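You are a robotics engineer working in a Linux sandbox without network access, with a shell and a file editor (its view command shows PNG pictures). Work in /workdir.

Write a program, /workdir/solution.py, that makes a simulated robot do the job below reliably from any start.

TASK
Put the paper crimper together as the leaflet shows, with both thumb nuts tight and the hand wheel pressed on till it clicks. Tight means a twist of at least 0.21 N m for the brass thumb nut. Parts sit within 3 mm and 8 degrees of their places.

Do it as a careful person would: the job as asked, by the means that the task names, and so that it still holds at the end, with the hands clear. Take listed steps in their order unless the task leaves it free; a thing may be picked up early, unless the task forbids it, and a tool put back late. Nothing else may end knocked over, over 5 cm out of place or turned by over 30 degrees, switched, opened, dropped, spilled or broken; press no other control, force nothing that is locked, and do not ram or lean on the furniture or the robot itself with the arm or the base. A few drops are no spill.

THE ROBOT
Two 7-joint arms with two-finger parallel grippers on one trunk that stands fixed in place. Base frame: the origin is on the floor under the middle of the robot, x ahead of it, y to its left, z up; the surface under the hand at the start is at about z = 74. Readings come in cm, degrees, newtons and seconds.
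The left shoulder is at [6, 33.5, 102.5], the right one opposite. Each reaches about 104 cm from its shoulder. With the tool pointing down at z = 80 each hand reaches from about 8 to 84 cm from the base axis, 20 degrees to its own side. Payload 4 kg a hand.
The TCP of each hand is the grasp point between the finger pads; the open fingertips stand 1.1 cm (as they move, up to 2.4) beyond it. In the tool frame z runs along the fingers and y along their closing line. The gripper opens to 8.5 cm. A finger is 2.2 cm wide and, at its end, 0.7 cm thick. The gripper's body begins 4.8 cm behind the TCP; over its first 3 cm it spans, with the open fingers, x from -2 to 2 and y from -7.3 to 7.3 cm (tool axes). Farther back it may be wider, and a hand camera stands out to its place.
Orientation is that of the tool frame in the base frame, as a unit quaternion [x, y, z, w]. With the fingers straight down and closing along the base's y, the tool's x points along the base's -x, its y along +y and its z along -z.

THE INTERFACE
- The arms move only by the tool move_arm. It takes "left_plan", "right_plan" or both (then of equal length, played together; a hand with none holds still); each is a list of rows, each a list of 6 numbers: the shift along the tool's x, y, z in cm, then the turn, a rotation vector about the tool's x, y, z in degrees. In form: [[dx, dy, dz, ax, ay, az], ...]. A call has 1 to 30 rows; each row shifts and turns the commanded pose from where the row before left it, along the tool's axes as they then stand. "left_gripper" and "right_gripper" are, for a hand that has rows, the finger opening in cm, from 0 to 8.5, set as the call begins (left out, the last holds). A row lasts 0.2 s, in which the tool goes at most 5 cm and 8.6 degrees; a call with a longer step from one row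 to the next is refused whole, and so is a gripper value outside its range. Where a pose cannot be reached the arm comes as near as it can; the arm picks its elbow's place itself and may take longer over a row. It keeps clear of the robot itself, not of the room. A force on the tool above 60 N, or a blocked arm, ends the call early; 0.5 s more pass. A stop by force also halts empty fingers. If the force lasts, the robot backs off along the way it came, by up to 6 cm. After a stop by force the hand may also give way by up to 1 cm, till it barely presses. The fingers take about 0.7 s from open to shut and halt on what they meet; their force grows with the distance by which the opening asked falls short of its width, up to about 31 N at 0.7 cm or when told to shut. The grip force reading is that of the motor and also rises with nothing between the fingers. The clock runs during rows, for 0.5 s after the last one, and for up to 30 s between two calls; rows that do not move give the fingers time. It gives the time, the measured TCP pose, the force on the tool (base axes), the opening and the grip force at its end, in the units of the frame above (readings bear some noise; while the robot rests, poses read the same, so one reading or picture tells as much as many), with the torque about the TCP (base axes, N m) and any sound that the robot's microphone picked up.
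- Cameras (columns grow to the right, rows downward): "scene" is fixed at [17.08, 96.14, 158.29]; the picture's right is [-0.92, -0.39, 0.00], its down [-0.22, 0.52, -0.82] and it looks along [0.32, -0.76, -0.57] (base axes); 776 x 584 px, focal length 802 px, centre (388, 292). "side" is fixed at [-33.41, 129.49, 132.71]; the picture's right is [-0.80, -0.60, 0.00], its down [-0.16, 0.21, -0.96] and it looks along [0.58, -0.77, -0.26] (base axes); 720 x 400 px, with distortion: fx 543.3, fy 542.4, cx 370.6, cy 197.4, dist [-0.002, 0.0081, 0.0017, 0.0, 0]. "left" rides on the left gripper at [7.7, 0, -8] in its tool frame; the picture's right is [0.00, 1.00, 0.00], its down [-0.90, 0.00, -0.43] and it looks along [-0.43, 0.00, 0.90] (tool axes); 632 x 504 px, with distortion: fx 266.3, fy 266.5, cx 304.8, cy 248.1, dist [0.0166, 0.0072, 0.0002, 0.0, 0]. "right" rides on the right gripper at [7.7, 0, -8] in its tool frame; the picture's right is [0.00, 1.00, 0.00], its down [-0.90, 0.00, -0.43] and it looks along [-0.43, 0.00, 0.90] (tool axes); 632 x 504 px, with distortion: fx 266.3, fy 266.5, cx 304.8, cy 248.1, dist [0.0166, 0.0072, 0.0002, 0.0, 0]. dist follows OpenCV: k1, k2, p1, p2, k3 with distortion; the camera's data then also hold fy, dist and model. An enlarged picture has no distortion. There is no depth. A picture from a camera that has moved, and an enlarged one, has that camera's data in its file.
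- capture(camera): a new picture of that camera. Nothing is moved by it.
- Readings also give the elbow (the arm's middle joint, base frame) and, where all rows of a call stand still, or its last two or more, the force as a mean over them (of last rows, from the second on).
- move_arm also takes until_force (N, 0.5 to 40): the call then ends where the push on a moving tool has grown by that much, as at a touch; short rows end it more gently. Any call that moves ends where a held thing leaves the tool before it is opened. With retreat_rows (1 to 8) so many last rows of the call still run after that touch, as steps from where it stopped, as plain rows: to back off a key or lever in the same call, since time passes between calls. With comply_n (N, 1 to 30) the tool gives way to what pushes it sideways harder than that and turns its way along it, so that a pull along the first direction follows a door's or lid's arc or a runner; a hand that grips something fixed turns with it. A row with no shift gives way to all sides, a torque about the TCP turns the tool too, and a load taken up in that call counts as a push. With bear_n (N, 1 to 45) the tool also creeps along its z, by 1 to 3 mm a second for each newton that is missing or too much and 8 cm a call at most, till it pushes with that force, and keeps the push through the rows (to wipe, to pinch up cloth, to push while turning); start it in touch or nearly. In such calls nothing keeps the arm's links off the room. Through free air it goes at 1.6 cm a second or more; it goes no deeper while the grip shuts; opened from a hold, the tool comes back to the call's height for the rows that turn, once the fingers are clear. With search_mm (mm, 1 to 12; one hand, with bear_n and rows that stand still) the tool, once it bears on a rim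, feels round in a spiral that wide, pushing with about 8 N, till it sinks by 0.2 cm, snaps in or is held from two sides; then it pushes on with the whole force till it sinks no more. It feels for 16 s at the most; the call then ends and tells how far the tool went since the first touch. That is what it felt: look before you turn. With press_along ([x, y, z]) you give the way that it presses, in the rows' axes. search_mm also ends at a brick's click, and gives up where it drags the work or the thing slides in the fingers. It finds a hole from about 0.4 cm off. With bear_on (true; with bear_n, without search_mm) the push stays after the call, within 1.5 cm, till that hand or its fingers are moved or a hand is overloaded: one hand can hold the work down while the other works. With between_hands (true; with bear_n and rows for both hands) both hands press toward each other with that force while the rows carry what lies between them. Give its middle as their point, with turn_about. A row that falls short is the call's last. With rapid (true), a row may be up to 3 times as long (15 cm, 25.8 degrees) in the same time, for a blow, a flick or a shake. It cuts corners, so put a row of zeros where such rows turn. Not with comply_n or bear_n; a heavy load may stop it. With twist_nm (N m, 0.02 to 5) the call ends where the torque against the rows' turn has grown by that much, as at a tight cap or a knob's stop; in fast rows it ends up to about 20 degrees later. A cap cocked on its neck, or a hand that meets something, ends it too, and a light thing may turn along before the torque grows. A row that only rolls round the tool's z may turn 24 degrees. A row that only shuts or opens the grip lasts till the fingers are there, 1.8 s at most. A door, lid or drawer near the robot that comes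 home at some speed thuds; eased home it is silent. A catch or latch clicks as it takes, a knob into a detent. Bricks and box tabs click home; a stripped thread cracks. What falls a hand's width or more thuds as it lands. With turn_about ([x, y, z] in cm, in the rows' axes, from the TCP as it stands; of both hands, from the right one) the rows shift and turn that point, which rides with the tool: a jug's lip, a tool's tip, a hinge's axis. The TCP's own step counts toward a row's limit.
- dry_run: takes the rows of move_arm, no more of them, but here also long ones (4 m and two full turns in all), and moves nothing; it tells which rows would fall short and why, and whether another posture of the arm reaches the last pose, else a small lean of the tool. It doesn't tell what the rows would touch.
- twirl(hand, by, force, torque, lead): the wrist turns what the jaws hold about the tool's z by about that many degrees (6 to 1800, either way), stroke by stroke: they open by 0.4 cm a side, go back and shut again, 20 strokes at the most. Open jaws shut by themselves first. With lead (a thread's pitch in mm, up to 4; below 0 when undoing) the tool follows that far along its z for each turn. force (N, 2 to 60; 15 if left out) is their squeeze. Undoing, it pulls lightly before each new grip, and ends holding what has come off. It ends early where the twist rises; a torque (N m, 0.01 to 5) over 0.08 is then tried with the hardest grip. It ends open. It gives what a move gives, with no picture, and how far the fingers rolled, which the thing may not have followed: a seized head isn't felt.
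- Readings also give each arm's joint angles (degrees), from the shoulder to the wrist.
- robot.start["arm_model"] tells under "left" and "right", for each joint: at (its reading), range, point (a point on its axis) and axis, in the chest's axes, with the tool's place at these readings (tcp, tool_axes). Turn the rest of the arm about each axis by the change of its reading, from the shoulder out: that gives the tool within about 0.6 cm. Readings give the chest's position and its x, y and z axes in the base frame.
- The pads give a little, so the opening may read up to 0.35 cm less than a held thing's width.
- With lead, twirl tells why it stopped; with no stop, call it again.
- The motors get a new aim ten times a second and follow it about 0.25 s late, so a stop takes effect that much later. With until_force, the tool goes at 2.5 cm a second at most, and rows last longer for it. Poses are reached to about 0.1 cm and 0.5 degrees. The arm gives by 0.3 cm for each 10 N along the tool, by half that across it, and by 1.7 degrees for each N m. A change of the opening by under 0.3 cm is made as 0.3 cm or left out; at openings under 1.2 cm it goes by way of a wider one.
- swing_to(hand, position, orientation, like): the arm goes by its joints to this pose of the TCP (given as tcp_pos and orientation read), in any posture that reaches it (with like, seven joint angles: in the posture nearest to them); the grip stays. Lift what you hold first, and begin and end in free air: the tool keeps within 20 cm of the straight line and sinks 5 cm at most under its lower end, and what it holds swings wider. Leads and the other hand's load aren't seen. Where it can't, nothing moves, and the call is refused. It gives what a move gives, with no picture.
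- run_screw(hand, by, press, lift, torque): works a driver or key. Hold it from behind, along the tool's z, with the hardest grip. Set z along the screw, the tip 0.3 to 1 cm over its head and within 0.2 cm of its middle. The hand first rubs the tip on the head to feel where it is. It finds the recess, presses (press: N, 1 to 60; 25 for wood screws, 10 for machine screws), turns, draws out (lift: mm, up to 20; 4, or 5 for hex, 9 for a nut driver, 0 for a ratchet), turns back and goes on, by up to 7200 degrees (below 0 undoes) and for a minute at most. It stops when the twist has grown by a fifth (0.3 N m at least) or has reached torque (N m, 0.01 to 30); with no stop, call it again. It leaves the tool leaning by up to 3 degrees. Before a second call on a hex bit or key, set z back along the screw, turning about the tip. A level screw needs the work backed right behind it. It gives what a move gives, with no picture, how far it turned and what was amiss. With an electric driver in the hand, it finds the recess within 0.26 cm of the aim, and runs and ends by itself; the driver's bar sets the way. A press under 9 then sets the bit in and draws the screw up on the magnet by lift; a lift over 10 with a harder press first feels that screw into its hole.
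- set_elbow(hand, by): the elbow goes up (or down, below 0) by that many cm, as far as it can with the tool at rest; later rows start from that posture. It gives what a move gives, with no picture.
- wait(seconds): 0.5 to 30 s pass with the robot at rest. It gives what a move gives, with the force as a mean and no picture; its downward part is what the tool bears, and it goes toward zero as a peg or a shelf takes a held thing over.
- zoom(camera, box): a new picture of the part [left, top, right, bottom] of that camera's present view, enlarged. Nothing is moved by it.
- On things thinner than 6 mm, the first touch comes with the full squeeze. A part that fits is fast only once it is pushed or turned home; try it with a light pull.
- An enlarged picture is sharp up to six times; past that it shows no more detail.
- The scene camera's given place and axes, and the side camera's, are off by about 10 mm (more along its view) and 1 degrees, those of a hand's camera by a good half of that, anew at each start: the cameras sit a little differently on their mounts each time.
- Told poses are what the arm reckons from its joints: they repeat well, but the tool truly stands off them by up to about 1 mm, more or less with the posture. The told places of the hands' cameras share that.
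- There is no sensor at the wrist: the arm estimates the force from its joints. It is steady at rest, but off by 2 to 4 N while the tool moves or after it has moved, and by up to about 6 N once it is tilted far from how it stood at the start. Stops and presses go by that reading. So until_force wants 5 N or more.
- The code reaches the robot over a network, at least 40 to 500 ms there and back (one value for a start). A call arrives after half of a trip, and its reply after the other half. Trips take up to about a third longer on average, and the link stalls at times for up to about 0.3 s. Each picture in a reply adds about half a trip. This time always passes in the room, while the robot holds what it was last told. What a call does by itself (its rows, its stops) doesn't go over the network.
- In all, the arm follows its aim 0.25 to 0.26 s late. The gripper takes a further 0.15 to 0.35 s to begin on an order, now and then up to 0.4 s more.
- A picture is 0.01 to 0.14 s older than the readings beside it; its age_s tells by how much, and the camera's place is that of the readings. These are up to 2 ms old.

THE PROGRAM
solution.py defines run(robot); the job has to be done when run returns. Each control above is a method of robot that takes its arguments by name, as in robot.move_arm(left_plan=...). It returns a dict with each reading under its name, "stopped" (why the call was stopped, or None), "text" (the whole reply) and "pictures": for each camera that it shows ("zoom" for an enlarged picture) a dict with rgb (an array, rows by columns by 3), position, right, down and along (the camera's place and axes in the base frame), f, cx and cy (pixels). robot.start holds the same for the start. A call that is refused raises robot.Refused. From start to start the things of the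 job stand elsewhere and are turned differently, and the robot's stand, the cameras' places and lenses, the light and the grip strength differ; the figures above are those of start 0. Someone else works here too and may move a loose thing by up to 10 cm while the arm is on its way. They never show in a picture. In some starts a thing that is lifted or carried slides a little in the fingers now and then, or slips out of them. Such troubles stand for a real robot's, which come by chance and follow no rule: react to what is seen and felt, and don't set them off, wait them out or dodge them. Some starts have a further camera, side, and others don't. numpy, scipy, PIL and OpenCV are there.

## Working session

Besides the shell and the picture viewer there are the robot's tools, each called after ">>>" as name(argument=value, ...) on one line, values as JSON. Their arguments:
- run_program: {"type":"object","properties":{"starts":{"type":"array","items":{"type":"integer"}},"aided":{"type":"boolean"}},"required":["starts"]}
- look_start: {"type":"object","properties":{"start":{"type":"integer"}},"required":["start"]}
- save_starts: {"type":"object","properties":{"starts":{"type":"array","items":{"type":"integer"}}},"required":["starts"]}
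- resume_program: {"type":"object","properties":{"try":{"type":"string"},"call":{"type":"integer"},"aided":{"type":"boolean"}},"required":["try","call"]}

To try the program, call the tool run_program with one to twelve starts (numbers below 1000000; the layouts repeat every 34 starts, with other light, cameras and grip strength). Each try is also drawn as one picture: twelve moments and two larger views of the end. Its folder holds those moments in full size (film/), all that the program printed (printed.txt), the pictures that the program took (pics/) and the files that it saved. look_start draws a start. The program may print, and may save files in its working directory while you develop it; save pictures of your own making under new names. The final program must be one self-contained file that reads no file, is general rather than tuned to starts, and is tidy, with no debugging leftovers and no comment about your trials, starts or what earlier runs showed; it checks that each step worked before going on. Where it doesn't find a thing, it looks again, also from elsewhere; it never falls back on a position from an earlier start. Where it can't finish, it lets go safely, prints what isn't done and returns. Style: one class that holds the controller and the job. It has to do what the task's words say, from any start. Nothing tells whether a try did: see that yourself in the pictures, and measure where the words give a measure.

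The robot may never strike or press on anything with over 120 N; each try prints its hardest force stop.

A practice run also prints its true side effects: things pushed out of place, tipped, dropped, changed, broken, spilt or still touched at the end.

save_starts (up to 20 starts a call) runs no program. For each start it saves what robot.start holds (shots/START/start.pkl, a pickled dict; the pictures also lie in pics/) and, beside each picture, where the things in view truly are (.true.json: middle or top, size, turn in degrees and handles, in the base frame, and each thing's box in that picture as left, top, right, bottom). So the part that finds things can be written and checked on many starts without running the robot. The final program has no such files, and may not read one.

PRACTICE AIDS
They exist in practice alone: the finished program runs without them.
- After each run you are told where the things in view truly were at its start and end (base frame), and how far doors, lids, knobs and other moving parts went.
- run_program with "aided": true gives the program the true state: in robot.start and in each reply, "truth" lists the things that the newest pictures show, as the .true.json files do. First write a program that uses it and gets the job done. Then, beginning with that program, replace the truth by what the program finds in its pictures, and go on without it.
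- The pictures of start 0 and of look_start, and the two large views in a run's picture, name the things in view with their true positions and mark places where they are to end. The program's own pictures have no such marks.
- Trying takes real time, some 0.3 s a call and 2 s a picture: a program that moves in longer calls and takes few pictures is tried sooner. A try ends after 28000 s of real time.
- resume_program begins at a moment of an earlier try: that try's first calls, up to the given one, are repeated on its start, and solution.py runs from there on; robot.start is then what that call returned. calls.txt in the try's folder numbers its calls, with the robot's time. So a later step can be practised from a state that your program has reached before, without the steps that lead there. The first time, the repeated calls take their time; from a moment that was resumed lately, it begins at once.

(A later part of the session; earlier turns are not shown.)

>>> run_program(starts=[0,1,2,3])

```text
start 0: the program ran to its end; ended at 1026 s after 296 calls; force stops 0; side effects: none; picture: runs/012_start0/film.png
truly, at the start (base frame, cm): wooden feed block middle [58.5, 11.5, 76.6], turned -90.0 degrees; wooden feed block middle [58.9, -31.3, 76.6], turned 105.0 degrees; purple crimping roller middle [78.8, 17.0, 76.7], turned -4.0 degrees; teal crimping roller middle [78.8, -30.1, 76.7], turned 0.0 degrees; bearing block middle [57.3, 31.1, 75.4], turned 81.0 degrees; bearing block middle [65.4, 32.3, 75.1], turned 147.0 degrees; bearing block middle [53.0, 9.1, 75.0], turned -80.0 degrees; bearing block middle [63.5, 22.2, 75.9], turned 126.0 degrees; crimper bridge middle [71.5, 17.0, 76.3], turned -90.0 degrees; brass thumb nut middle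 [66.1, -27.9, 75.6], turned -127.0 degrees; brass thumb nut middle [63.3, 6.4, 75.6], turned -2.0 degrees; red hand wheel middle [70.0, -37.4, 77.1], turned 0.0 degrees; crimper frame middle [64.5, -6.5, 80.4], turned -90.0 degrees; crimper project board middle [69.0, -6.5, 75.7], turned -90.0 degrees
truly, at the end (base frame, cm): wooden feed block middle [59.0, -6.5, 78.0], turned -90.0 degrees; wooden feed block middle [70.1, -6.4, 78.0], turned -90.0 degrees; purple crimping roller middle [64.5, -6.5, 78.3], turned 179.0 degrees; teal crimping roller middle [64.6, -7.3, 81.4], turned 12.0 degrees; bearing block middle [64.6, 1.0, 82.9], turned 90.0 degrees; bearing block middle [64.6, -13.7, 82.9], turned -90.0 degrees; bearing block middle [64.6, -13.8, 79.8], turned -90.0 degrees; bearing block middle [64.6, 1.0, 79.8], turned 90.0 degrees; crimper bridge middle [64.6, -6.4, 84.4], turned -90.0 degrees; brass thumb nut middle [63.0, 0.3, 85.6], turned -162.0 degrees; brass thumb nut middle [66.1, -13.1, 85.6], turned 165.0 degrees; red hand wheel middle [64.6, -16.5, 81.4], turned 0.0 degrees
Starting this part again: the bearing has left the fingers
Starting this part again: the nut has left the fingers
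calls 296 clock 1025.3 done 12

start 1: the program ran to its end; ended at 1139 s after 343 calls; force stops 0; side effects: none; picture: runs/012_start1/film.png
truly, at the start (base frame, cm): wooden feed block middle [57.8, 12.8, 76.2], turned -96.0 degrees; wooden feed block middle [60.5, -30.0, 76.6], turned 95.0 degrees; purple crimping roller middle [83.8, 17.0, 76.7], turned -1.0 degrees; teal crimping roller middle [83.8, -30.1, 76.7], turned 4.0 degrees; bearing block middle [73.4, 31.5, 75.1], turned 171.0 degrees; bearing block middle [62.2, 25.1, 75.9], turned 165.0 degrees; bearing block middle [64.0, 15.8, 75.9], turned -122.0 degrees; bearing block middle [69.3, 24.0, 75.9], turned 71.0 degrees; crimper bridge middle [76.5, 17.0, 76.3], turned -90.0 degrees; brass thumb nut middle [77.5, -42.4, 75.6], turned 148.0 degrees; brass thumb nut middle [72.0, -20.1, 75.6], turned 8.0 degrees; red hand wheel middle [75.0, -37.4, 77.1], turned 0.0 degrees; crimper frame middle [69.5, -6.5, 80.4], turned -90.0 degrees; crimper project board middle [74.0, -6.5, 75.7], turned -90.0 degrees
truly, at the end (base frame, cm): wooden feed block middle [75.0, -6.4, 78.0], turned -90.0 degrees; wooden feed block middle [63.9, -6.5, 78.0], turned 90.0 degrees; purple crimping roller middle [69.5, -6.5, 78.3], turned 180.0 degrees; teal crimping roller middle [69.5, -7.3, 81.4], turned -180.0 degrees; bearing block middle [69.6, -13.8, 82.9], turned -90.0 degrees; bearing block middle [69.5, 1.0, 82.9], turned 90.0 degrees; bearing block middle [69.5, -13.7, 79.8], turned -90.0 degrees; bearing block middle [69.5, 1.0, 79.8], turned 90.0 degrees; crimper bridge middle [69.6, -6.4, 84.4], turned -90.0 degrees; brass thumb nut middle [68.0, 0.3, 85.6], turned -133.0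 degrees; brass thumb nut middle [71.0, -13.1, 85.6], turned 44.0 degrees; red hand wheel middle [69.6, -16.5, 81.4], turned 1.0 degrees
Starting this part again: the teal has left the fingers
Starting this part again: the bearing has left the fingers
Starting this part again: the bearing has left the fingers
calls 343 clock 1139.3 done 12

start 2: the program ran to its end; ended at 962 s after 276 calls; force stops 0; side effects: none; picture: runs/012_start2/film.png
truly, at the start (base frame, cm): wooden feed block middle [53.5, 26.5, 76.6], turned -90.0 degrees; wooden feed block middle [51.4, -15.9, 76.6], turned -17.0 degrees; purple crimping roller middle [73.8, 32.0, 76.7], turned -4.0 degrees; teal crimping roller middle [73.8, -15.1, 76.7], turned 0.0 degrees; bearing block middle [47.8, 30.2, 75.0], turned -13.0 degrees; bearing block middle [58.0, 45.3, 75.6], turned -125.0 degrees; bearing block middle [52.6, 37.2, 75.9], turned -56.0 degrees; bearing block middle [59.8, 22.3, 75.9], turned -90.0 degrees; crimper bridge middle [66.5, 32.0, 76.3], turned -90.0 degrees; brass thumb nut middle [48.2, 0.9, 74.7], turned 149.0 degrees; brass thumb nut middle [50.7, -5.3, 75.6], turned -168.0 degrees; red hand wheel middle [65.0, -22.4, 77.1], turned 0.0 degrees; crimper frame middle [59.5, 8.5, 80.4], turned -90.0 degrees; crimper project board middle [64.0, 8.5, 75.7], turned -90.0 degrees
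truly, at the end (base frame, cm): wooden feed block middle [54.1, 8.7, 78.0], turned 90.0 degrees; wooden feed block middle [65.1, 8.6, 78.0], turned -90.0 degrees; purple crimping roller middle [59.5, 8.7, 78.3], turned 179.0 degrees; teal crimping roller middle [59.5, 7.8, 81.4], turned 0.0 degrees; bearing block middle [59.6, 16.1, 79.8], turned 90.0 degrees; bearing block middle [59.5, 1.4, 82.9], turned -90.0 degrees; bearing block middle [59.5, 1.3, 79.8], turned -90.0 degrees; bearing block middle [59.5, 16.1, 82.9], turned 90.0 degrees; crimper bridge middle [59.6, 8.6, 84.4], turned 90.0 degrees; brass thumb nut middle [58.0, 15.4, 85.6], turned 80.0 degrees; brass thumb nut middle [61.0, 2.0, 85.6], turned -77.0 degrees; red hand wheel middle [59.5, -1.4, 81.4], turned 0.0 degrees
calls 276 clock 962.1 done 12

start 3: the program ran to its end; ended at 426 s after 227 calls; force stops 0; side effects: none; picture: runs/012_start3/film.png
truly, at the start (base frame, cm): wooden feed block middle [50.3, 28.0, 76.6], turned 83.0 degrees; wooden feed block middle [53.6, -21.8, 76.6], turned -133.0 degrees; purple crimping roller middle [73.8, 32.0, 76.7], turned -3.0 degrees; teal crimping roller middle [73.8, -15.1, 76.7], turned 1.0 degrees; bearing block middle [51.6, 46.4, 75.0], turned -159.0 degrees; bearing block middle [72.9, 46.5, 75.3], turned -144.0 degrees; bearing block middle [50.1, 36.1, 75.9], turned -90.0 degrees; bearing block middle [58.1, 36.4, 75.9], turned 139.0 degrees; crimper bridge middle [66.5, 32.0, 76.3], turned -90.0 degrees; brass thumb nut middle [54.0, -7.4, 75.6], turned -79.0 degrees; brass thumb nut middle [70.0, -29.2, 74.7], turned 162.0 degrees; red hand wheel middle [65.0, -22.4, 77.1], turned 0.0 degrees; crimper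 frame middle [59.5, 8.5, 80.4], turned -90.0 degrees; crimper project board middle [64.0, 8.5, 75.7], turned -90.0 degrees
truly, at the end (base frame, cm): wooden feed block middle [41.6, 8.6, 76.1], turned 178.0 degrees; wooden feed block middle [54.1, 8.6, 78.0], turned -90.0 degrees; purple crimping roller middle [73.8, 32.0, 76.7], turned -6.0 degrees; teal crimping roller middle [73.8, -15.1, 76.7], turned -1.0 degrees; bearing block middle [51.6, 46.4, 75.0], turned -159.0 degrees; bearing block middle [72.9, 46.5, 75.3], turned -144.0 degrees; bearing block middle [50.1, 36.1, 75.9], turned -90.0 degrees; bearing block middle [58.1, 36.4, 75.9], turned 139.0 degrees; crimper bridge middle [66.5, 32.0, 76.3], turned -90.0 degrees; brass thumb nut middle [54.0, -7.4, 75.6], turned -79.0 degrees; red hand wheel middle [65.0, -22.4, 77.1], turned 0.0 degrees; crimper frame middle [59.5, 8.5, 80.4], turned -90.0 degrees; crimper project board middle [64.0, 8.5, 75.7], turned -90.0 degrees
Starting this part again: the wood has left the fingers
solution.py:1332: RuntimeWarning: invalid value encountered in arccos
  f = lambda T: '%.0f/%.0f/%.0f l%.0f' % (*posture(m.hand, T), np.degrees(np.arccos(-T[2, 2])))
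Starting this part again: the wood has left the fingers
Traceback (most recent call last):
  File "solution.py", line 1360, in run
    job.run()
    ~~~~~~~^^
  File "solution.py", line 1265, in run
    self.fit_parts(seats)
    ~~~~~~~~~~~~~~^^^^^^^
  File "solution.py", line 1253, in fit_parts
    raise RuntimeError("too many mishaps")
RuntimeError: too many mishaps

calls 227 clock 425.7 done 1
```

```bash
cd /workdir/runs/012_start3; grep -v "^  #" log.txt | cut -c1-200 | head -70
```

```text
survey ('right', (5, -22), 0) {'purple': 1, 'bridge': 1, 'wood': 1, 'bearing': 4}
survey ('left', (5, 22), 0) {}
frame [59.42  8.67 74.88  0.    0.01  0.1 ] [array([ 0.04, -0.06, -0.45,  0.96,  0.05, -0.67]), array([ 0.32,  0.54, -0.07,  0.61,  0.03,  0.49])]
#22 CHOOSE rear wooden block left c0.1 w4.2 pick 45/90/34 l0 put 64/-67/63 l0 tcp [ 0.   -0.   -1.04] cam [ 0. -1.] 0.3s
#24 look_again wood True [50.22 28.07 76.63  0.    0.01 -7.5 ] moved [ 0.01 -0.2   0.03 -0.04  0.04 -0.44]
TROUBLE RuntimeError: the wood has left the fingers
survey ('right', (5, -22), 0) {'purple': 1, 'bridge': 1, 'wood': 1, 'bearing': 4}
survey ('left', (5, 22), 0) {}
#37 CHOOSE front wooden block right c0.2 w4.2 pick 49/33/40 l1 put 64/49/63 l0 tcp [ 0.   -0.   -1.04] cam [-0.  1.] 0.0s
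#40 look_again wood True [ 53.59 -21.74  76.71  -0.02   0.21 -43.11] moved [ 0.13 -0.03  0.12 -0.19 -0.24  1.01]
#46 held wood score 0.89 moved [ 0.08 -0.    0.02 -0.05  0.09 -0.01]
#46 line_up frame [ 0.09 -0.03  0.07 -0.02 -0.01  0.06] home [  54.02    8.54   79.06 -179.95    0.11   90.15] off [-0.07  0.15  2.14  0.03  0.03  0.01]
#49 held wood score 0.85 moved [-0.02 -0.01 -0.03 -0.02 -0.13  0.  ]
#49 line_up frame [ 0.09 -0.07  0.09 -0.05  0.04 -0.01] home [  54.04    8.53   79.06 -179.88    0.     90.08] off [0.04 0.04 0.08 0.08 0.12 0.08]
#52 inspect front wooden block short 0.08 sure 1.13 frame [ 0.07 -0.05  0.08 -0.04  0.09  0.03]
#52 CHOOSE TABLE wood left c0.2 w3.4 pick 40/93/28 l0 put 44/-28/32 l0 tcp [-1.14 -0.   -0.  ] cam [ 0.46 -0.89] 0.1s
#55 look_again wood True [ 45.6   29.63  76.13 105.71  89.6  102.72] moved [ 0.05 -0.12  0.04  0.34  0.01 -0.15]
#61 held wood score 0.89 moved [-0.18 -0.04 -0.03 -0.04 -0.13 -0.09]
#65 look_again wood True [ 41.34   8.82  76.12  56.7   89.81 -96.09] moved [ 0.02 -0.02  0.   -0.25 -0.23  0.14]
#65 CHOOSE TABLE wood left c0.1 w3.4 pick 43/-28/31 l0 put 44/2/32 lnan tcp [-1.14 -0.   -0.  ] cam [ 0.84 -0.54] 0.1s
#67 look_again wood True [ 41.34   8.82  76.15  94.96  89.71 -57.88] moved [ 0.   -0.01  0.03 -0.06 -0.18 -0.04]
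#73 held wood score 0.85 moved [ 0.02 -0.06 -0.01  0.04 -0.1  -0.07]
#77 look_again wood True [ 41.49   8.71  76.19 -48.64  89.68   8.51] moved [ 0.02  0.02  0.07 -0.26 -0.31 -0.14]
#77 CHOOSE TABLE wood left c0.1 w3.4 pick 44/3/31 l0 put 44/32/32 l0 tcp [-1.14 -0.   -0.  ] cam [ 1.   -0.05] 0.1s
#79 look_again wood True [ 41.51   8.74  76.18 -76.05  89.54 -18.9 ] moved [ 0.02  0.03 -0.01 -0.19 -0.12 -0.  ]
#86 held wood score 0.81 moved [ 0.01 -0.07  0.02  0.04 -0.08 -0.09]
#90 look_again wood True [ 41.49   8.69  76.15  67.25  89.48 -25.52] moved [ 0.03 -0.01  0.01 -0.48 -0.08  0.  ]
#90 CHOOSE TABLE wood left c0.1 w3.4 pick 43/32/31 l1 put 44/62/32 l0 tcp [-1.14 -0.   -0.  ] cam [0.89 0.46] 0.1s
#92 look_again wood True [ 41.49   8.7   76.15  68.56  89.51 -24.2 ] moved [0.   0.01 0.   0.02 0.02 0.01]
#98 held wood score 0.84 moved [ 0.04 -0.09 -0.02  0.15 -0.16 -0.1 ]
#102 look_again wood True [ 41.44   8.72  76.13 -86.11  89.48  31.27] moved [-0.07  0.    0.01  0.44 -0.6  -0.12]
#102 CHOOSE TABLE wood left c0.1 w3.4 pick 44/63/31 l1 put 44/-88/32 l0 tcp [-1.14 -0.   -0.  ] cam [-0.54 -0.84] 0.1s
#104 look_again wood True [ 41.46   8.7   76.15 -89.64  89.25  27.71] moved [ 0.02 -0.02  0.02  0.08 -0.22 -0.03]
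#110 held wood score 0.86 moved [-0.18  0.02 -0.01  0.02 -0.32 -0.08]
#114 look_again wood True [ 41.57   8.71  76.13 155.02  89.8  122.94] moved [ 0.04 -0.03 -0.02  0.    0.61  0.03]
#114 CHOOSE TABLE wood left c0.1 w3.4 pick 44/-87/32 l0 put 44/-87/32 lnan tcp [-1.14 -0.   -0.  ] cam [-0.53 -0.85] 0.1s
#116 look_again wood True [ 41.59   8.69  76.1  141.53  89.76 109.43] moved [ 0.02 -0.01 -0.03  0.06 -0.03 -0.01]
#122 held wood score 0.84 moved [-0.    0.04 -0.04 -0.03  0.06  0.2 ]
#126 look_again wood True [ 41.41   8.66  76.09 148.27  89.77 116.29] moved [ 0.01  0.04 -0.03 -0.02  0.04  0.06]
#126 CHOOSE TABLE wood left c0.1 w3.4 pick 44/-87/32 l0 put 44/-87/32 l0 tcp [-1.14 -0.   -0.  ] cam [-0.53 -0.85] 0.1s
#128 look_again wood True [ 41.42   8.65  76.11 140.19  89.7  108.21] moved [ 0.01 -0.    0.02  0.08 -0.01 -0.  ]
#134 held wood score 0.81 moved [ 0.04  0.07 -0.04  0.14  0.16 -0.14]
#138 look_again wood True [  41.43    8.63   76.12 -133.98   89.83 -166.36] moved [ 0.01 -0.01 -0.01  0.08 -0.12 -0.16]
#138 CHOOSE TABLE wood left c0.1 w3.4 pick 44/-88/32 l0 put 44/-87/32 lnan tcp [-1.14 -0.   -0.  ] cam [-0.54 -0.84] 0.1s
#140 look_again wood True [ 41.44   8.62  76.1  122.08  89.91  89.7 ] moved [ 0.02 -0.01 -0.02  0.13 -0.16 -0.01]
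#146 held wood score 0.84 moved [-0.03  0.04 -0.02 -0.07 -0.08 -0.03]
#150 look_again wood True [ 41.38   8.63  76.11 168.24  89.79 136.25] moved [-0.01 -0.07 -0.02 -0.22  0.13  0.08]
#150 CHOOSE TABLE wood left c0.1 w3.4 pick 44/93/32 l0 put 44/-57/32 l0 tcp [-1.14 -0.   -0.  ] cam [-0.03 -1.  ] 0.1s
#152 look_again wood True [ 41.3    8.5   76.16 107.3   89.46  75.34] moved [-0.08 -0.14  0.05  0.38 -0.29  0.03]
#158 held wood score 0.86 moved [-0.2   0.   -0.02 -0.04 -0.34 -0.04]
#162 look_again wood True [ 41.49   8.75  76.13 -74.06  89.8  104.34] moved [ 0.05 -0.08 -0.01 -0.24 -0.22  0.06]
#162 CHOOSE TABLE wood left c0.1 w3.4 pick 44/-56/32 l0 put 44/-57/32 lnan tcp [-1.14 -0.   -0.  ] cam [-0.03 -1.  ] 0.1s
#164 look_again wood True [  41.45    8.79   76.11   23.65   89.69 -157.95] moved [-0.04  0.04 -0.03 -0.3   0.24 -0.01]
#170 held wood score 0.86 moved [ 0.05 -0.01 -0.06 -0.12 -0.2   0.07]
#174 look_again wood True [41.45  8.55 76.13 80.11 89.89 78.44] moved [-0.02 -0.07  0.01 -0.02 -0.21  0.02]
#174 CHOOSE TABLE wood left c0.1 w3.4 pick 44/-56/32 l0 put 44/-27/32 l0 tcp [-1.14 -0.   -0.  ] cam [ 0.47 -0.88] 0.1s
#176 look_again wood True [41.43  8.59 76.13 57.89 89.86 56.21] moved [-0.01  0.03  0.    0.01 -0.06 -0.01]
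#182 held wood score 0.88 moved [ 0.07 -0.05  0.   -0.17  0.07  0.07]
#186 look_again wood True [ 41.53   8.6   76.13 130.27  89.93 -21.48] moved [ 0.05  0.01  0.02 -0.14 -0.16 -0.09]
#186 CHOOSE TABLE wood left c0.1 w3.4 pick 44/-27/32 l0 put 44/3/32 l0 tcp [-1.14 -0.   -0.  ] cam [ 0.85 -0.53] 0.1s
#188 look_again wood True [ 41.51   8.63  76.16  88.6   89.78 -63.17] moved [-0.02  0.02  0.02 -0.17 -0.03 -0.02]
#196 held wood score 0.45 moved [ -0.36  -0.09   1.02   0.1  -25.29  -0.48]
TROUBLE RuntimeError: the wood has left the fingers
survey ('right', (5, -22), 0) {'purple': 1, 'bridge': 1, 'bearing': 4}
survey ('left', (5, 22), 0) {}
#203 CHOOSE TABLE wood left c0.1 w3.4 pick 44/2/32 l0 put 44/3/32 l0 tcp [-1.14 -0.   -0.  ] cam [ 0.85 -0.53] 0.1s
#205 look_again wood True [ 42.07   9.42  76.16 -49.29  89.8    8.85] moved [ 0.14  0.06  0.06 -0.03 -0.23 -0.03]
#211 held wood score 0.85 moved [ 0.03 -0.06 -0.02  0.03  0.01 -0.06]
#215 look_again wood True [ 41.41   8.68  76.17 -39.66  89.74  18.34] moved [-0.   -0.02  0.04 -0.41 -0.21 -0.01]
#215 CHOOSE TABLE wood left c0.1 w3.4 pick 44/4/32 l0 put 44/33/32 l0 tcp [-1.14 -0.   -0.  ] cam [ 1.   -0.04] 0.1s
```

View /workdir/runs/012_start3/film.png

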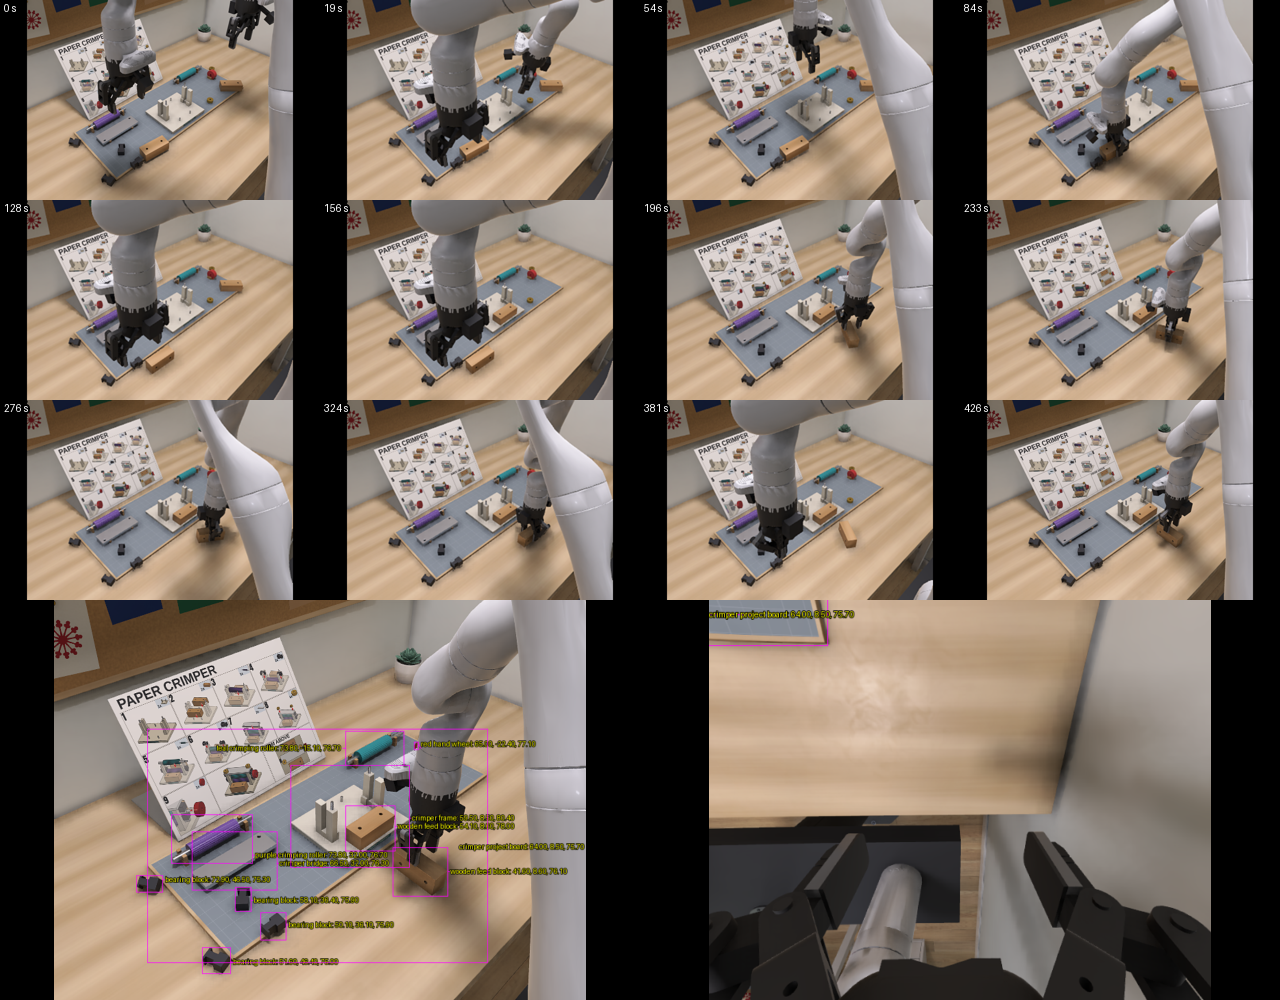

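```bash
cd /workdir/runs; for s in 0 1 3; do echo == $s; grep -B5 "^TROUBLE" 012_start$s/log.txt | cut -c1-330; done
```

```text
== 0
  #71 t190.9  lplan=1 p[63.41, 22.03, 81.39] F[-1.6, -0.4, 1.1] M[0.01, -0.27, 0.09] w4.62 g0.1  
  #72 t193.1  lplan=5 until_force=10 p[63.39, 21.97, 78.26] F[-0.1, -0.9, 1.2] M[0.25, -0.07, 0.03] w4.62 g0.0  
  #73 t195.1  lplan=3 lgripper=0.0 p[63.39, 21.98, 78.35] F[-1.1, -1.3, 1.0] M[0.23, -0.28, 0.17] w3.64 g30.6  
  #74 t196.7  lplan=4 p[63.34, 21.91, 81.26] F[0.3, -0.6, 0.5] M[0.12, 0.05, 0.09] w3.64 g31.2  
  #75 t199.2  lplan=10 p[64.22, 6.0, 92.31] F[-0.3, 0.7, 0.8] M[-0.09, 0.06, 0.3] w0.0 g24.5 stopped in row 8 (left hand): the held thing left the tool; the commanded pose is now the measured one {'heard': 'thud'}
TROUBLE RuntimeError: the bearing has left the fingers
--
#239 look_again nut True [  46.6    -6.76   74.91    0.4     0.01 -179.57] moved [ 0.06  0.02 -0.    0.21 -0.02 -0.18]
  #240 t742.4  rplan=1 p[46.59, -6.74, 80.09] F[-0.6, 2.2, 0.5] M[-0.39, -0.01, 0.01] w3.64 g0.1  
  #241 t744.7  rplan=5 until_force=10 p[46.64, -6.74, 77.02] F[-0.3, 2.2, 1.9] M[-0.41, 0.07, -0.04] w3.64 g0.2  
  #242 t746.7  rplan=3 rgripper=0.0 p[46.63, -6.75, 77.07] F[-0.4, 2.3, 2.1] M[-0.46, 0.07, -0.02] w2.69 g31.3  
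  #243 t748.3  rplan=4 p[46.65, -6.78, 79.9] F[-1.0, 3.5, 1.0] M[-0.62, -0.09, -0.13] w2.07 g1.9  
TROUBLE RuntimeError: the nut has left the fingers
== 1
  #131 t322.7  rplan=1 p[82.64, -29.06, 81.26] F[-0.9, -0.6, -0.9] M[0.0, -0.21, 0.19] w3.87 g0.1  
  #132 t324.9  rplan=5 until_force=10 p[83.42, -29.04, 78.37] F[0.5, 0.1, -0.1] M[-0.17, -0.04, 0.23] w3.87 g0.0  
  #133 t326.7  rplan=3 rgripper=0.0 p[83.45, -29.11, 78.37] F[-0.4, -0.3, 0.1] M[-0.15, -0.11, 0.15] w2.97 g31.5  
  #134 t328.3  rplan=4 p[83.42, -29.05, 81.16] F[-0.6, 0.6, -2.2] M[-0.13, -0.2, -0.05] w2.97 g31.9  
  #135 t330.2  rplan=11 p[80.8, -24.92, 91.23] F[-0.5, 0.5, -0.7] M[-0.15, -0.08, 0.29] w0.0 g25.2 stopped in row 5 (right hand): the held thing left the tool; the commanded pose is now the measured one 
TROUBLE RuntimeError: the teal has left the fingers
--
  #167 t409.7  lplan=1 p[61.99, 24.12, 81.2] F[-0.2, 1.1, -0.3] M[-0.38, -0.08, -0.08] w4.65 g0.1  
  #168 t412.1  lplan=5 until_force=10 p[62.11, 24.53, 78.2] F[-1.6, 2.2, -0.7] M[-0.41, -0.28, 0.04] w4.65 g0.0  
  #169 t413.9  lplan=3 lgripper=0.0 p[62.1, 24.52, 78.26] F[-1.4, 2.2, -0.7] M[-0.43, -0.23, 0.07] w3.63 g30.8  
  #170 t415.4  lplan=4 p[62.07, 24.59, 81.05] F[-2.2, 0.5, -0.4] M[-0.28, -0.28, -0.03] w3.63 g31.4  
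  #171 t419.2  lplan=15 p[69.1, 0.86, 92.02] F[-1.3, 0.6, -1.7] M[-0.23, -0.4, -0.08] w0.0 g15.5 stopped in row 15 (left hand): the held thing left the tool; the commanded pose is now the measured one 
TROUBLE RuntimeError: the bearing has left the fingers
--
  #205 t501.2  lplan=1 p[72.96, 28.59, 79.69] F[-0.4, 0.6, -3.5] M[0.01, -0.18, -0.08] w4.65 g0.0  
  #206 t503.4  lplan=5 until_force=10 p[73.16, 30.36, 77.34] F[-1.4, 0.2, -1.5] M[-0.05, -0.07, -0.13] w4.65 g0.1  
  #207 t505.2  lplan=3 lgripper=0.0 p[73.2, 30.34, 77.44] F[-0.9, -1.1, 2.3] M[-0.06, -0.03, -0.1] w3.63 g31.7  
  #208 t506.8  lplan=4 p[73.15, 30.33, 80.19] F[-1.5, -0.8, -1.4] M[-0.06, -0.18, -0.05] w3.63 g31.7  
  #209 t509.7  lplan=30 p[68.96, 23.88, 82.15] F[-1.8, 0.0, -1.9] M[-0.09, -0.35, -0.05] w0.0 g22.6 stopped in row 8 (left hand): the held thing left the tool; the commanded pose is now the measured one 
TROUBLE RuntimeError: the bearing has left the fingers
== 3
  #27 t82.5  lplan=1 p[50.23, 28.07, 80.67] F[0.9, 0.2, 0.8] M[-0.21, 0.31, -0.11] w5.12 g0.1  
  #28 t84.4  lplan=5 until_force=10 p[50.15, 28.05, 77.58] F[0.4, -1.0, 1.3] M[0.01, 0.15, -0.14] w5.12 g0.0  
  #29 t86.2  lplan=3 lgripper=0.0 p[50.19, 28.06, 77.61] F[0.2, 0.1, 1.5] M[-0.24, 0.12, -0.12] w4.2 g27.8  
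  #30 t87.5  lplan=4 p[50.2, 28.1, 80.51] F[0.1, 1.0, 0.7] M[-0.26, 0.11, 0.02] w4.2 g27.5  
  #31 t89.4  lplan=28 p[50.96, 27.21, 91.32] F[2.3, 0.9, 1.4] M[-0.35, 0.5, -0.18] w0.87 g1.9 stopped in row 5 (left hand): the held thing left the tool; the commanded pose is now the measured one 
TROUBLE RuntimeError: the wood has left the fingers
--
  #193 t359.1  lplan=3 lgripper=0.0 p[41.49, 8.64, 77.34] F[-0.5, -1.7, 1.1] M[0.2, 0.06, 0.05] w3.39 g27.5  
  #194 t360.4  lplan=4 p[41.46, 8.57, 80.1] F[-0.1, -0.7, -1.1] M[0.16, 0.06, 0.08] w3.39 g27.6  
  #195 t362.1  lplan=5 p[41.42, 8.6, 80.41] F[-4.5, 3.2, 19.8] M[0.49, -0.3, -0.17] w3.19 g17.6  
#196 held wood score 0.45 moved [ -0.36  -0.09   1.02   0.1  -25.29  -0.48]
  #197 t363.5  lplan=9 until_force=7 p[41.39, 8.64, 81.49] F[1.0, -0.9, 0.3] M[0.25, 0.08, -0.1] w0.0 g22.6 stopped in row 2 (left hand): the held thing left the tool; the commanded pose is now the measured one 
TROUBLE RuntimeError: the wood has left the fingers
```

```bash
cd /workdir/runs; grep -v "^  #" 012_start1/log.txt | grep -v "held " | cut -c1-170 | sed 's/  */ /g' | head -120
```

```text
survey ('right', (5, -22), 0) {'purple': 1, 'bridge': 1, 'wood': 1, 'bearing': 4, 'nut': 1}
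survey ('left', (5, 22), 0) {'nut': 1}
survey ('right', (5, -22), 0) {'nut': 1}
survey ('left', (5, 22), 0) {'nut': 1}
survey ('left', (-12, 12), -50) {'nut': 1}
survey ('right', (-12, -12), 50) {}
frame [69.56 -6.58 74.88 0. -0.02 0.07] [array([ 0.46, 0.14, -0.71, 0.2 , 0.2 , -0.16]), array([-0.44, -0.45, -0.79, -0.22, -0.03, 0.02])]
#33 CHOOSE front wooden block right c0.1 w4.2 pick 55/91/47 l0 put 64/65/63 l0 tcp [ 0. -0. -1.04] cam [-0. 1.] 0.3s
#35 look_again wood True [ 60.57 -30.12 76.67 -0.2 -0.09 4.9 ] moved [ 0.01 -0.03 0.07 -0.16 -0.01 -0.03]
#41 line_up frame [-0.01 0.04 0.09 0.03 -0.07 -0.13] home [ 64.06 -6.6 79.08 179.85 0.1 89.93] off [ 0.04 -0.03 2.27 0.26 0.15 0.4 ]
#48 line_up frame [-0.02 -0.01 0.1 -0.01 -0.07 -0. ] home [ 63.99 -6.63 79.62 179.96 0.34 90.17] off [-0.01 -0.07 0.05 0.02 0.04 -1.3 ]
#51 inspect front wooden block short 0.07 sure 1.12 frame [-0.02 -0. 0.06 -0.05 -0.08 -0.01]
#51 CHOOSE rear wooden block right c2.8 w4.2 pick 58/44/28 l21 put 72/78/78 l15 tcp [-0. 0.58 2.17] cam [-0. 0.97] 0.1s
#53 look_again wood False [ 57.82 12.67 76.17 0.12 -14.64 -6.02] moved [0. 0. 0. 0. 0. 0.]
survey ('right', (5, -22), 0) {'wood': 1}
survey ('left', (5, 22), 0) {}
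#58 CHOOSE rear wooden block right c2.5 w4.2 pick 63/11/43 l15 put 72/76/79 l15 tcp [ 0. 0.89 -1.32] cam [-0. 0.97] 0.1s
#61 look_again wood True [ 51.9 19.08 75.77 0.28 -0.12 -33.73] moved [-0. 0.05 0.08 0.09 -0.37 -0.3 ]
#67 line_up frame [-0.07 -0.03 0.04 -0.08 -0.12 -0.02] home [ 74.98 -5.77 79.31 179.8 -15.06 90.04] off [ 0.08 0.04 2.19 -0.02 0.16 -0.32]
#70 line_up frame [-0.09 -0.02 0.08 -0.05 -0.12 -0.04] home [ 74.95 -5.76 79.33 179.81 -15.1 90.12] off [ 0.07 -0.03 0.09 0.09 0.06 0.25]
#73 inspect rear wooden block short 0.10 sure 1.17 frame [-0.05 -0.06 0.06 -0.07 -0.04 0.04]
#73 CHOOSE purple roller left c3.8 w3.0 pick 70/-91/59 l21 put 69/-67/63 l16 tcp [-0. -0.7 2.02] cam [-0.02 -0.97] 1.0s
#76 look_again purple True [83.83 16.92 76.72 0.15 -0.02 0.33] moved [-0.09 -0.02 0.08 0.5 0. 0.23]
#82 line_up frame [-0.07 -0.05 0.07 0.15 -0.18 0.27] home [ 69.48 -6.88 80.7 -174.65 -13.25 -91.45] off [-0.01 -0.48 7.07 -1.91 -0.26 0.12]
#87 line_up frame [-0.06 -0.05 0.04 0.12 0. 0.29] home [ 69.44 -7.21 80.87 -174.65 -18.99 -92.88] off [-0.05 0.24 -0.13 5.73 -0.28 1.28]
#89 line_up frame [-0.07 -0.05 0.01 0.21 -0.19 0.19] home [ 69.3 -7.36 80.34 -174.63 -14.13 -91.43] off [-0.02 0.38 7.57 0.96 0.02 -0.17]
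#92 line_up frame [-0.08 -0.04 0.05 0.1 -0.01 0.32] home [ 69.32 -7.39 80.31 -174.81 -14.25 -91.34] off [ 0.01 -0.01 -0.11 0.25 0.02 -0.12]
#95 inspect purple roller short -0.02 sure 1.01 frame [-0.07 -0.04 0.02 0.12 -0.02 0.33]
#95 CHOOSE lower left bearing block left c1.2 w3.7 pick 60/-13/47 l7 put 68/30/67 l8 tcp [-0.33 0. 2.48] cam [0.99 0. ] 1.5s
#97 look_again bearing True [ 69.31 23.89 75.75 0.54 -1.06 -19.49] moved [-0.04 0.04 -0.09 0.12 -1.17 0.01]
#103 line_up frame [-0.02 -0.06 0.03 -0.02 -0.02 0.14] home [ 69.27 0.85 82.34 -179.96 -7.55 0.21] off [ 0.02 -0.03 6. 0.29 -0.01 -0.08]
#108 line_up frame [-0.02 -0.05 0.07 -0.12 -0.11 0.24] home [ 69.39 0.87 82.48 179.91 -6. 0.32] off [-0.24 -0.06 -0.25 0.21 -2.26 -0.31]
#111 inspect lower left bearing block short -0.11 sure 0.90 frame [-0.06 -0.02 -0.01 -0.03 -0.06 0.22]
#111 CHOOSE lower right bearing block right c1.7 w2.2 pick 70/20/68 l8 put 66/81/66 l8 tcp [ 0. 2.14 -2.04] cam [-0. 0.99] 0.6s
#114 look_again bearing True [ 64.03 15.61 75.79 -0.43 0.04 147.83] moved [-0.05 0.02 -0.06 0.31 -0.14 -0.11]
#122 line_up frame [ 0.01 -0.01 0.04 0.07 0. -0.09] home [ 69.55 -16.19 81.84 -179.91 -7.64 89.98] off [-0.1 0.04 5.92 -0.02 -0.24 -0.24]
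#125 line_up frame [-0.01 -0.02 0.07 0.09 -0.03 -0.05] home [ 69.54 -16.17 81.95 -179.86 -9.93 90.05] off [-0.05 -0.02 -0.15 -2.23 -0.36 -0.34]
#128 inspect lower right bearing block short -0.20 sure 0.84 frame [ 0.01 -0.02 0.06 0.06 -0.04 -0.08]
#128 CHOOSE teal roller right c0.7 w3.0 pick 70/86/59 l15 put 67/65/68 l5 tcp [-0. 0. 1.77] cam [-0. 1.] 0.2s
#130 look_again teal True [ 83.88 -29.13 76.7 -0.37 -0.02 -0.13] moved [-0.05 -0.02 0.06 -0.9 0. -0.19]
TROUBLE RuntimeError: the teal has left the fingers
survey ('right', (5, -22), 0) {'bridge': 1, 'bearing': 2, 'nut': 1}
survey ('left', (5, 22), 0) {'nut': 1}
survey ('left', (-12, 12), -50) {'nut': 1}
survey ('right', (-12, -12), 50) {}
#145 CHOOSE teal roller right c0.7 w3.0 pick 70/86/59 l15 put 67/65/68 l5 tcp [-0. 0. 1.77] cam [-0. 1.] 0.1s
#147 look_again teal True [ 83.88 -29.16 76.71 -0.18 -0.02 -0.07] moved [-0.06 -0.02 0.07 -0.55 0. -0.19]
#155 line_up frame [-0.03 -0.01 0.02 -0.07 -0.09 -0.09] home [ 69.4 -6.5 83.38 174.89 0.62 89.91] off [-0.04 -0.08 3.96 0.61 -0.24 0.41]
#160 line_up frame [-0.05 0. 0.08 -0.08 -0.08 -0.05] home [ 69.32 -6.56 83.23 174.9 0.19 89.96] off [ 0.05 0.03 0.04 -0.38 -0.17 -0.07]
#163 inspect teal roller short 0.01 sure 1.03 frame [-0.03 -0. 0.04 -0.02 -0.07 -0.09]
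#163 CHOOSE upper left bearing block left c1.3 w3.7 pick 57/94/50 l8 put 69/30/71 l8 tcp [-0.33 0. 2.48] cam [0.99 0. ] 0.3s
#166 look_again bearing True [62.24 24.93 75.73 -0.34 -0.58 75.06] moved [-0.03 -0.02 -0.1 0.36 -0.44 0.48]
TROUBLE RuntimeError: the bearing has left the fingers
survey ('right', (5, -22), 0) {'bridge': 1, 'bearing': 2, 'nut': 1}
survey ('left', (5, 22), 0) {'nut': 1}
survey ('left', (-12, 12), -50) {'nut': 1}
survey ('right', (-12, -12), 50) {}
#182 CHOOSE upper left bearing block left c1.3 w3.7 pick 65/9/55 l7 put 69/30/71 l8 tcp [-0.33 0. 2.48] cam [0.99 0. ] 0.4s
#185 look_again bearing True [71.72 14.23 75.74 -0.18 -0.67 -7.79] moved [-0.07 0.04 -0.1 -0.28 -0.77 0.5 ]
#192 line_up frame [-0.05 -0.04 0.02 -0.01 -0.05 0.07] home [ 69.25 0.77 85.71 -179.97 -8.02 -0. ] off [ 0. -0.04 2.86 0.1 0.11 -0.22]
#198 line_up frame [-0.02 -0.05 0.01 -0.08 -0.04 0.21] home [ 69.1 0.87 85.34 -179.99 -8.85 0.07] off [-0.06 -0.08 -0.03 0.1 -0.21 -0.06]
#201 inspect upper left bearing block short -0.18 sure 1.07 frame [-0.02 -0.06 0.06 -0.03 0.09 0.25]
#201 CHOOSE TABLE bearing left c6.6 w3.7 pick 68/114/75 l38 put 47/-49/32 l37 tcp [-2.29 -0. -1.13] cam [-0.79 -0. ] 0.5s
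#203 look_again bearing True [ 73.37 31.41 75.04 -163.01 89. -81.85] moved [-0.06 -0.03 -0.05 -1.06 -0.25 -0.3 ]
TROUBLE RuntimeError: the bearing has left the fingers
survey ('right', (5, -22), 0) {'bridge': 1, 'bearing': 1, 'nut': 1}
survey ('left', (5, 22), 0) {'nut': 1}
survey ('left', (-12, 12), -50) {'nut': 1}
survey ('right', (-12, -12), 50) {}
#220 CHOOSE TABLE bearing right c6.3 w3.7 pick 68/-5/27 l37 put 37/19/30 l37 tcp [-1.75 -0. -1.34] cam [-0.79 -0. ] 0.6s
#222 look_again bearing True [69.67 27.67 75.91 6.49 85.76 48.24] moved [ 0.04 0.11 -0.08 3.18 -2.85 -0.19]
#232 look_again bearing True [ 51.72 -6.64 74.98 -179.98 -0.2 -0.31] moved [ 0.19 0.08 -0.22 -0.23 -15.19 -0.11]
#232 CHOOSE upper right bearing block right c0.5 w2.2 pick 52/61/43 l0 put 67/74/74 l0 tcp [-0. 1.56 2.18] cam [-0. 1.] 0.6s
#234 look_again bearing True [ 51.56 -6.74 74.93 -179.66 -0.1 -0.14] moved [-0.16 -0.09 -0.06 0.32 0.1 0.17]
#241 line_up frame [ 0.03 -0. 0.04 0.01 -0.04 -0.09] home [ 69.55 -15.6 85.12 179.94 0.01 89.99] off [ 0.07 0.05 2.79 -0.07 -0.02 0.41]
#244 line_up frame [ 0.01 0.03 0.05 0.04 -0.04 -0.08] home [ 69.52 -15.48 85.19 179.93 2.24 89.99] off [ 0.04 -0.11 -0.11 2.48 0.15 0.01]
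#247 inspect upper right bearing block short -0.10 sure 1.11 frame [ 0.02 0.01 0.04 0.08 -0.04 -0.07]
#247 CHOOSE bridge left c3.0 w4.8 pick 71/88/75 l22 put 70/108/72 l22 tcp [-0. 0.63 1.53] cam [-0. 0.92] 0.2s
#250 look_again bridge True [76.51 16.92 76.39 -0.06 0.04 0.24] moved [-0.07 0.06 -0.01 -0.28 0.05 -0.05]
#256 line_up frame [-0.04 0.03 0. 0.03 -0.1 0.46] home [ 69.53 -5.87 86.23 179.88 22.38 90.29] off [ 0.06 -0.03 2.23 -0.21 0.05 -0.24]
#259 line_up frame [-0.09 -0.08 0.03 -0.25 0.07 0.24] home [ 69.56 -5.97 86.4 -179.91 22.75 90.16] off [ 0.02 0.04 0.06 0.16 -0.05 0.44]
#262 inspect bridge short 0.08 sure 1.07 frame [-0.08 -0.1 0.01 -0.08 0.08 0.08]
#262 CHOOSE right thumb nut right c1.6 w2.7 pick 68/-49/69 l0 put 70/13/83 l0 tcp [-0. 0. 2.15] cam [0.87 0.5 ] 0.3s
#265 look_again nut True [ 72.07 -20.14 75.74 0.03 0.27 -67.11] moved [-0.09 0.1 0.09 0.29 0.1 0.74]
#271 line_up frame [-0.03 -0.02 0.02 -0.03 -0.02 -0.03] home [ 71.1 -13.15 87.72 179.94 0.1 30.04] off [-0.04 -0.11 1.93 0.24 -0.14 -0.03]
#274 line_up frame [-0.01 -0.02 0.03 -0.04 -0.01 -0.03] home [ 71.1 -13.14 87.7 179.93 0.02 30.05] off [-0.01 -0. 0.69 0.13 -0.2 -0.03]
#276 inspect right thumb nut short 0.72 sure 1.21 frame [-0.01 -0.03 0.02 -0.03 -0.02 -0.03]
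#281 inspect right thumb nut short 0.40 sure 1.19 frame [ 0.02 0.05 0.09 0. -0.02 0.03]
#284 inspect right thumb nut short 0.16 sure 1.17 frame [ 0. 0.05 0.09 -0.01 -0.02 0.03]
#287 inspect right thumb nut short 0.11 sure 1.22 frame [ 0.09 0. 0.07 -0.08 0.01 0.05]
#290 inspect right thumb nut short 0.11 sure 1.23 frame [ 0.08 0.01 0.09 -0.07 0.02 -0.13]
#290 CHOOSE left thumb nut right c4.8 w2.7 pick 72/-69/83 l0 put 72/2/91 l0 tcp [-0. 0. 1.9] cam [0.87 0.5 ] 0.1s
#292 look_again nut True [ 77.59 -42.46 75.77 -0.01 0.35 -76.62] moved [ 0.02 0.1 0.12 0.42 0.12 -0.54]
#298 line_up frame [-0.02 -0.05 0.02 -0.05 0. 0.12] home [ 68.08 0.27 87.39 179.92 -0.06 30.19] off [ 0.03 -0.12 1.88 0.18 0.01 -0.4 ]
#301 line_up frame [-0.02 -0.05 -0.02 -0.03 -0.02 0.06] home [ 68.04 0.23 87.42 179.93 -0.06 30.13] off [ 0.04 0.04 0.77 0.2 -0.11 0.14]
#303 inspect left thumb nut short 0.71 sure 1.15 frame [-0.03 -0.05 -0.02 -0.03 -0.04 0.05]
#307 inspect left thumb nut short 0.50 sure 1.23 frame [ 0.01 0.03 0. -0.01 -0.01 -0. ]
#310 inspect left thumb nut short 0.29 sure 1.22 frame [-0. 0.03 -0. -0. -0. 0. ]
#313 inspect left thumb nut short 0.08 sure 1.16 frame [-0.02 -0.12 0.03 0.14 0.07 -0.11]
#316 inspect left thumb nut short 0.10 sure 1.18 frame [-0.02 -0.08 0. 0.13 0.08 -0.15]
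#316 CHOOSE hand wheel right c0.1 w4.4 pick 65/94/56 l8 put 67/76/70 l0 tcp [-0. -0.4 1.31] cam [-0. 1.] 0.9s
#318 look_again wheel True [ 75.06 -37.5 77.14 0.18 -0.02 -0.02] moved [ 0.02 0.06 0.1 0.36 -0. 0.05]
#325 line_up frame [-0.01 0. 0. -0. -0. -0.02] home [ 69.55 -17.21 82.62 179.98 -0.05 90.09] off [ 0.11 -2.6 0.02 -0.22 0.02 -0.25]
#330 line_up frame [ 0.02 -0. 0.08 -0.02 -0.02 -0.07] home [ 69.54 -17.43 82.56 179.97 -0.65 89.99] off [-0. 0.2 0.15 -0.89 0.11 0.34]
#342 inspect hand wheel short -0.12 sure 0.63 frame [ 0.05 0.07 0.03 -0.01 -0.03 -0.12]
```

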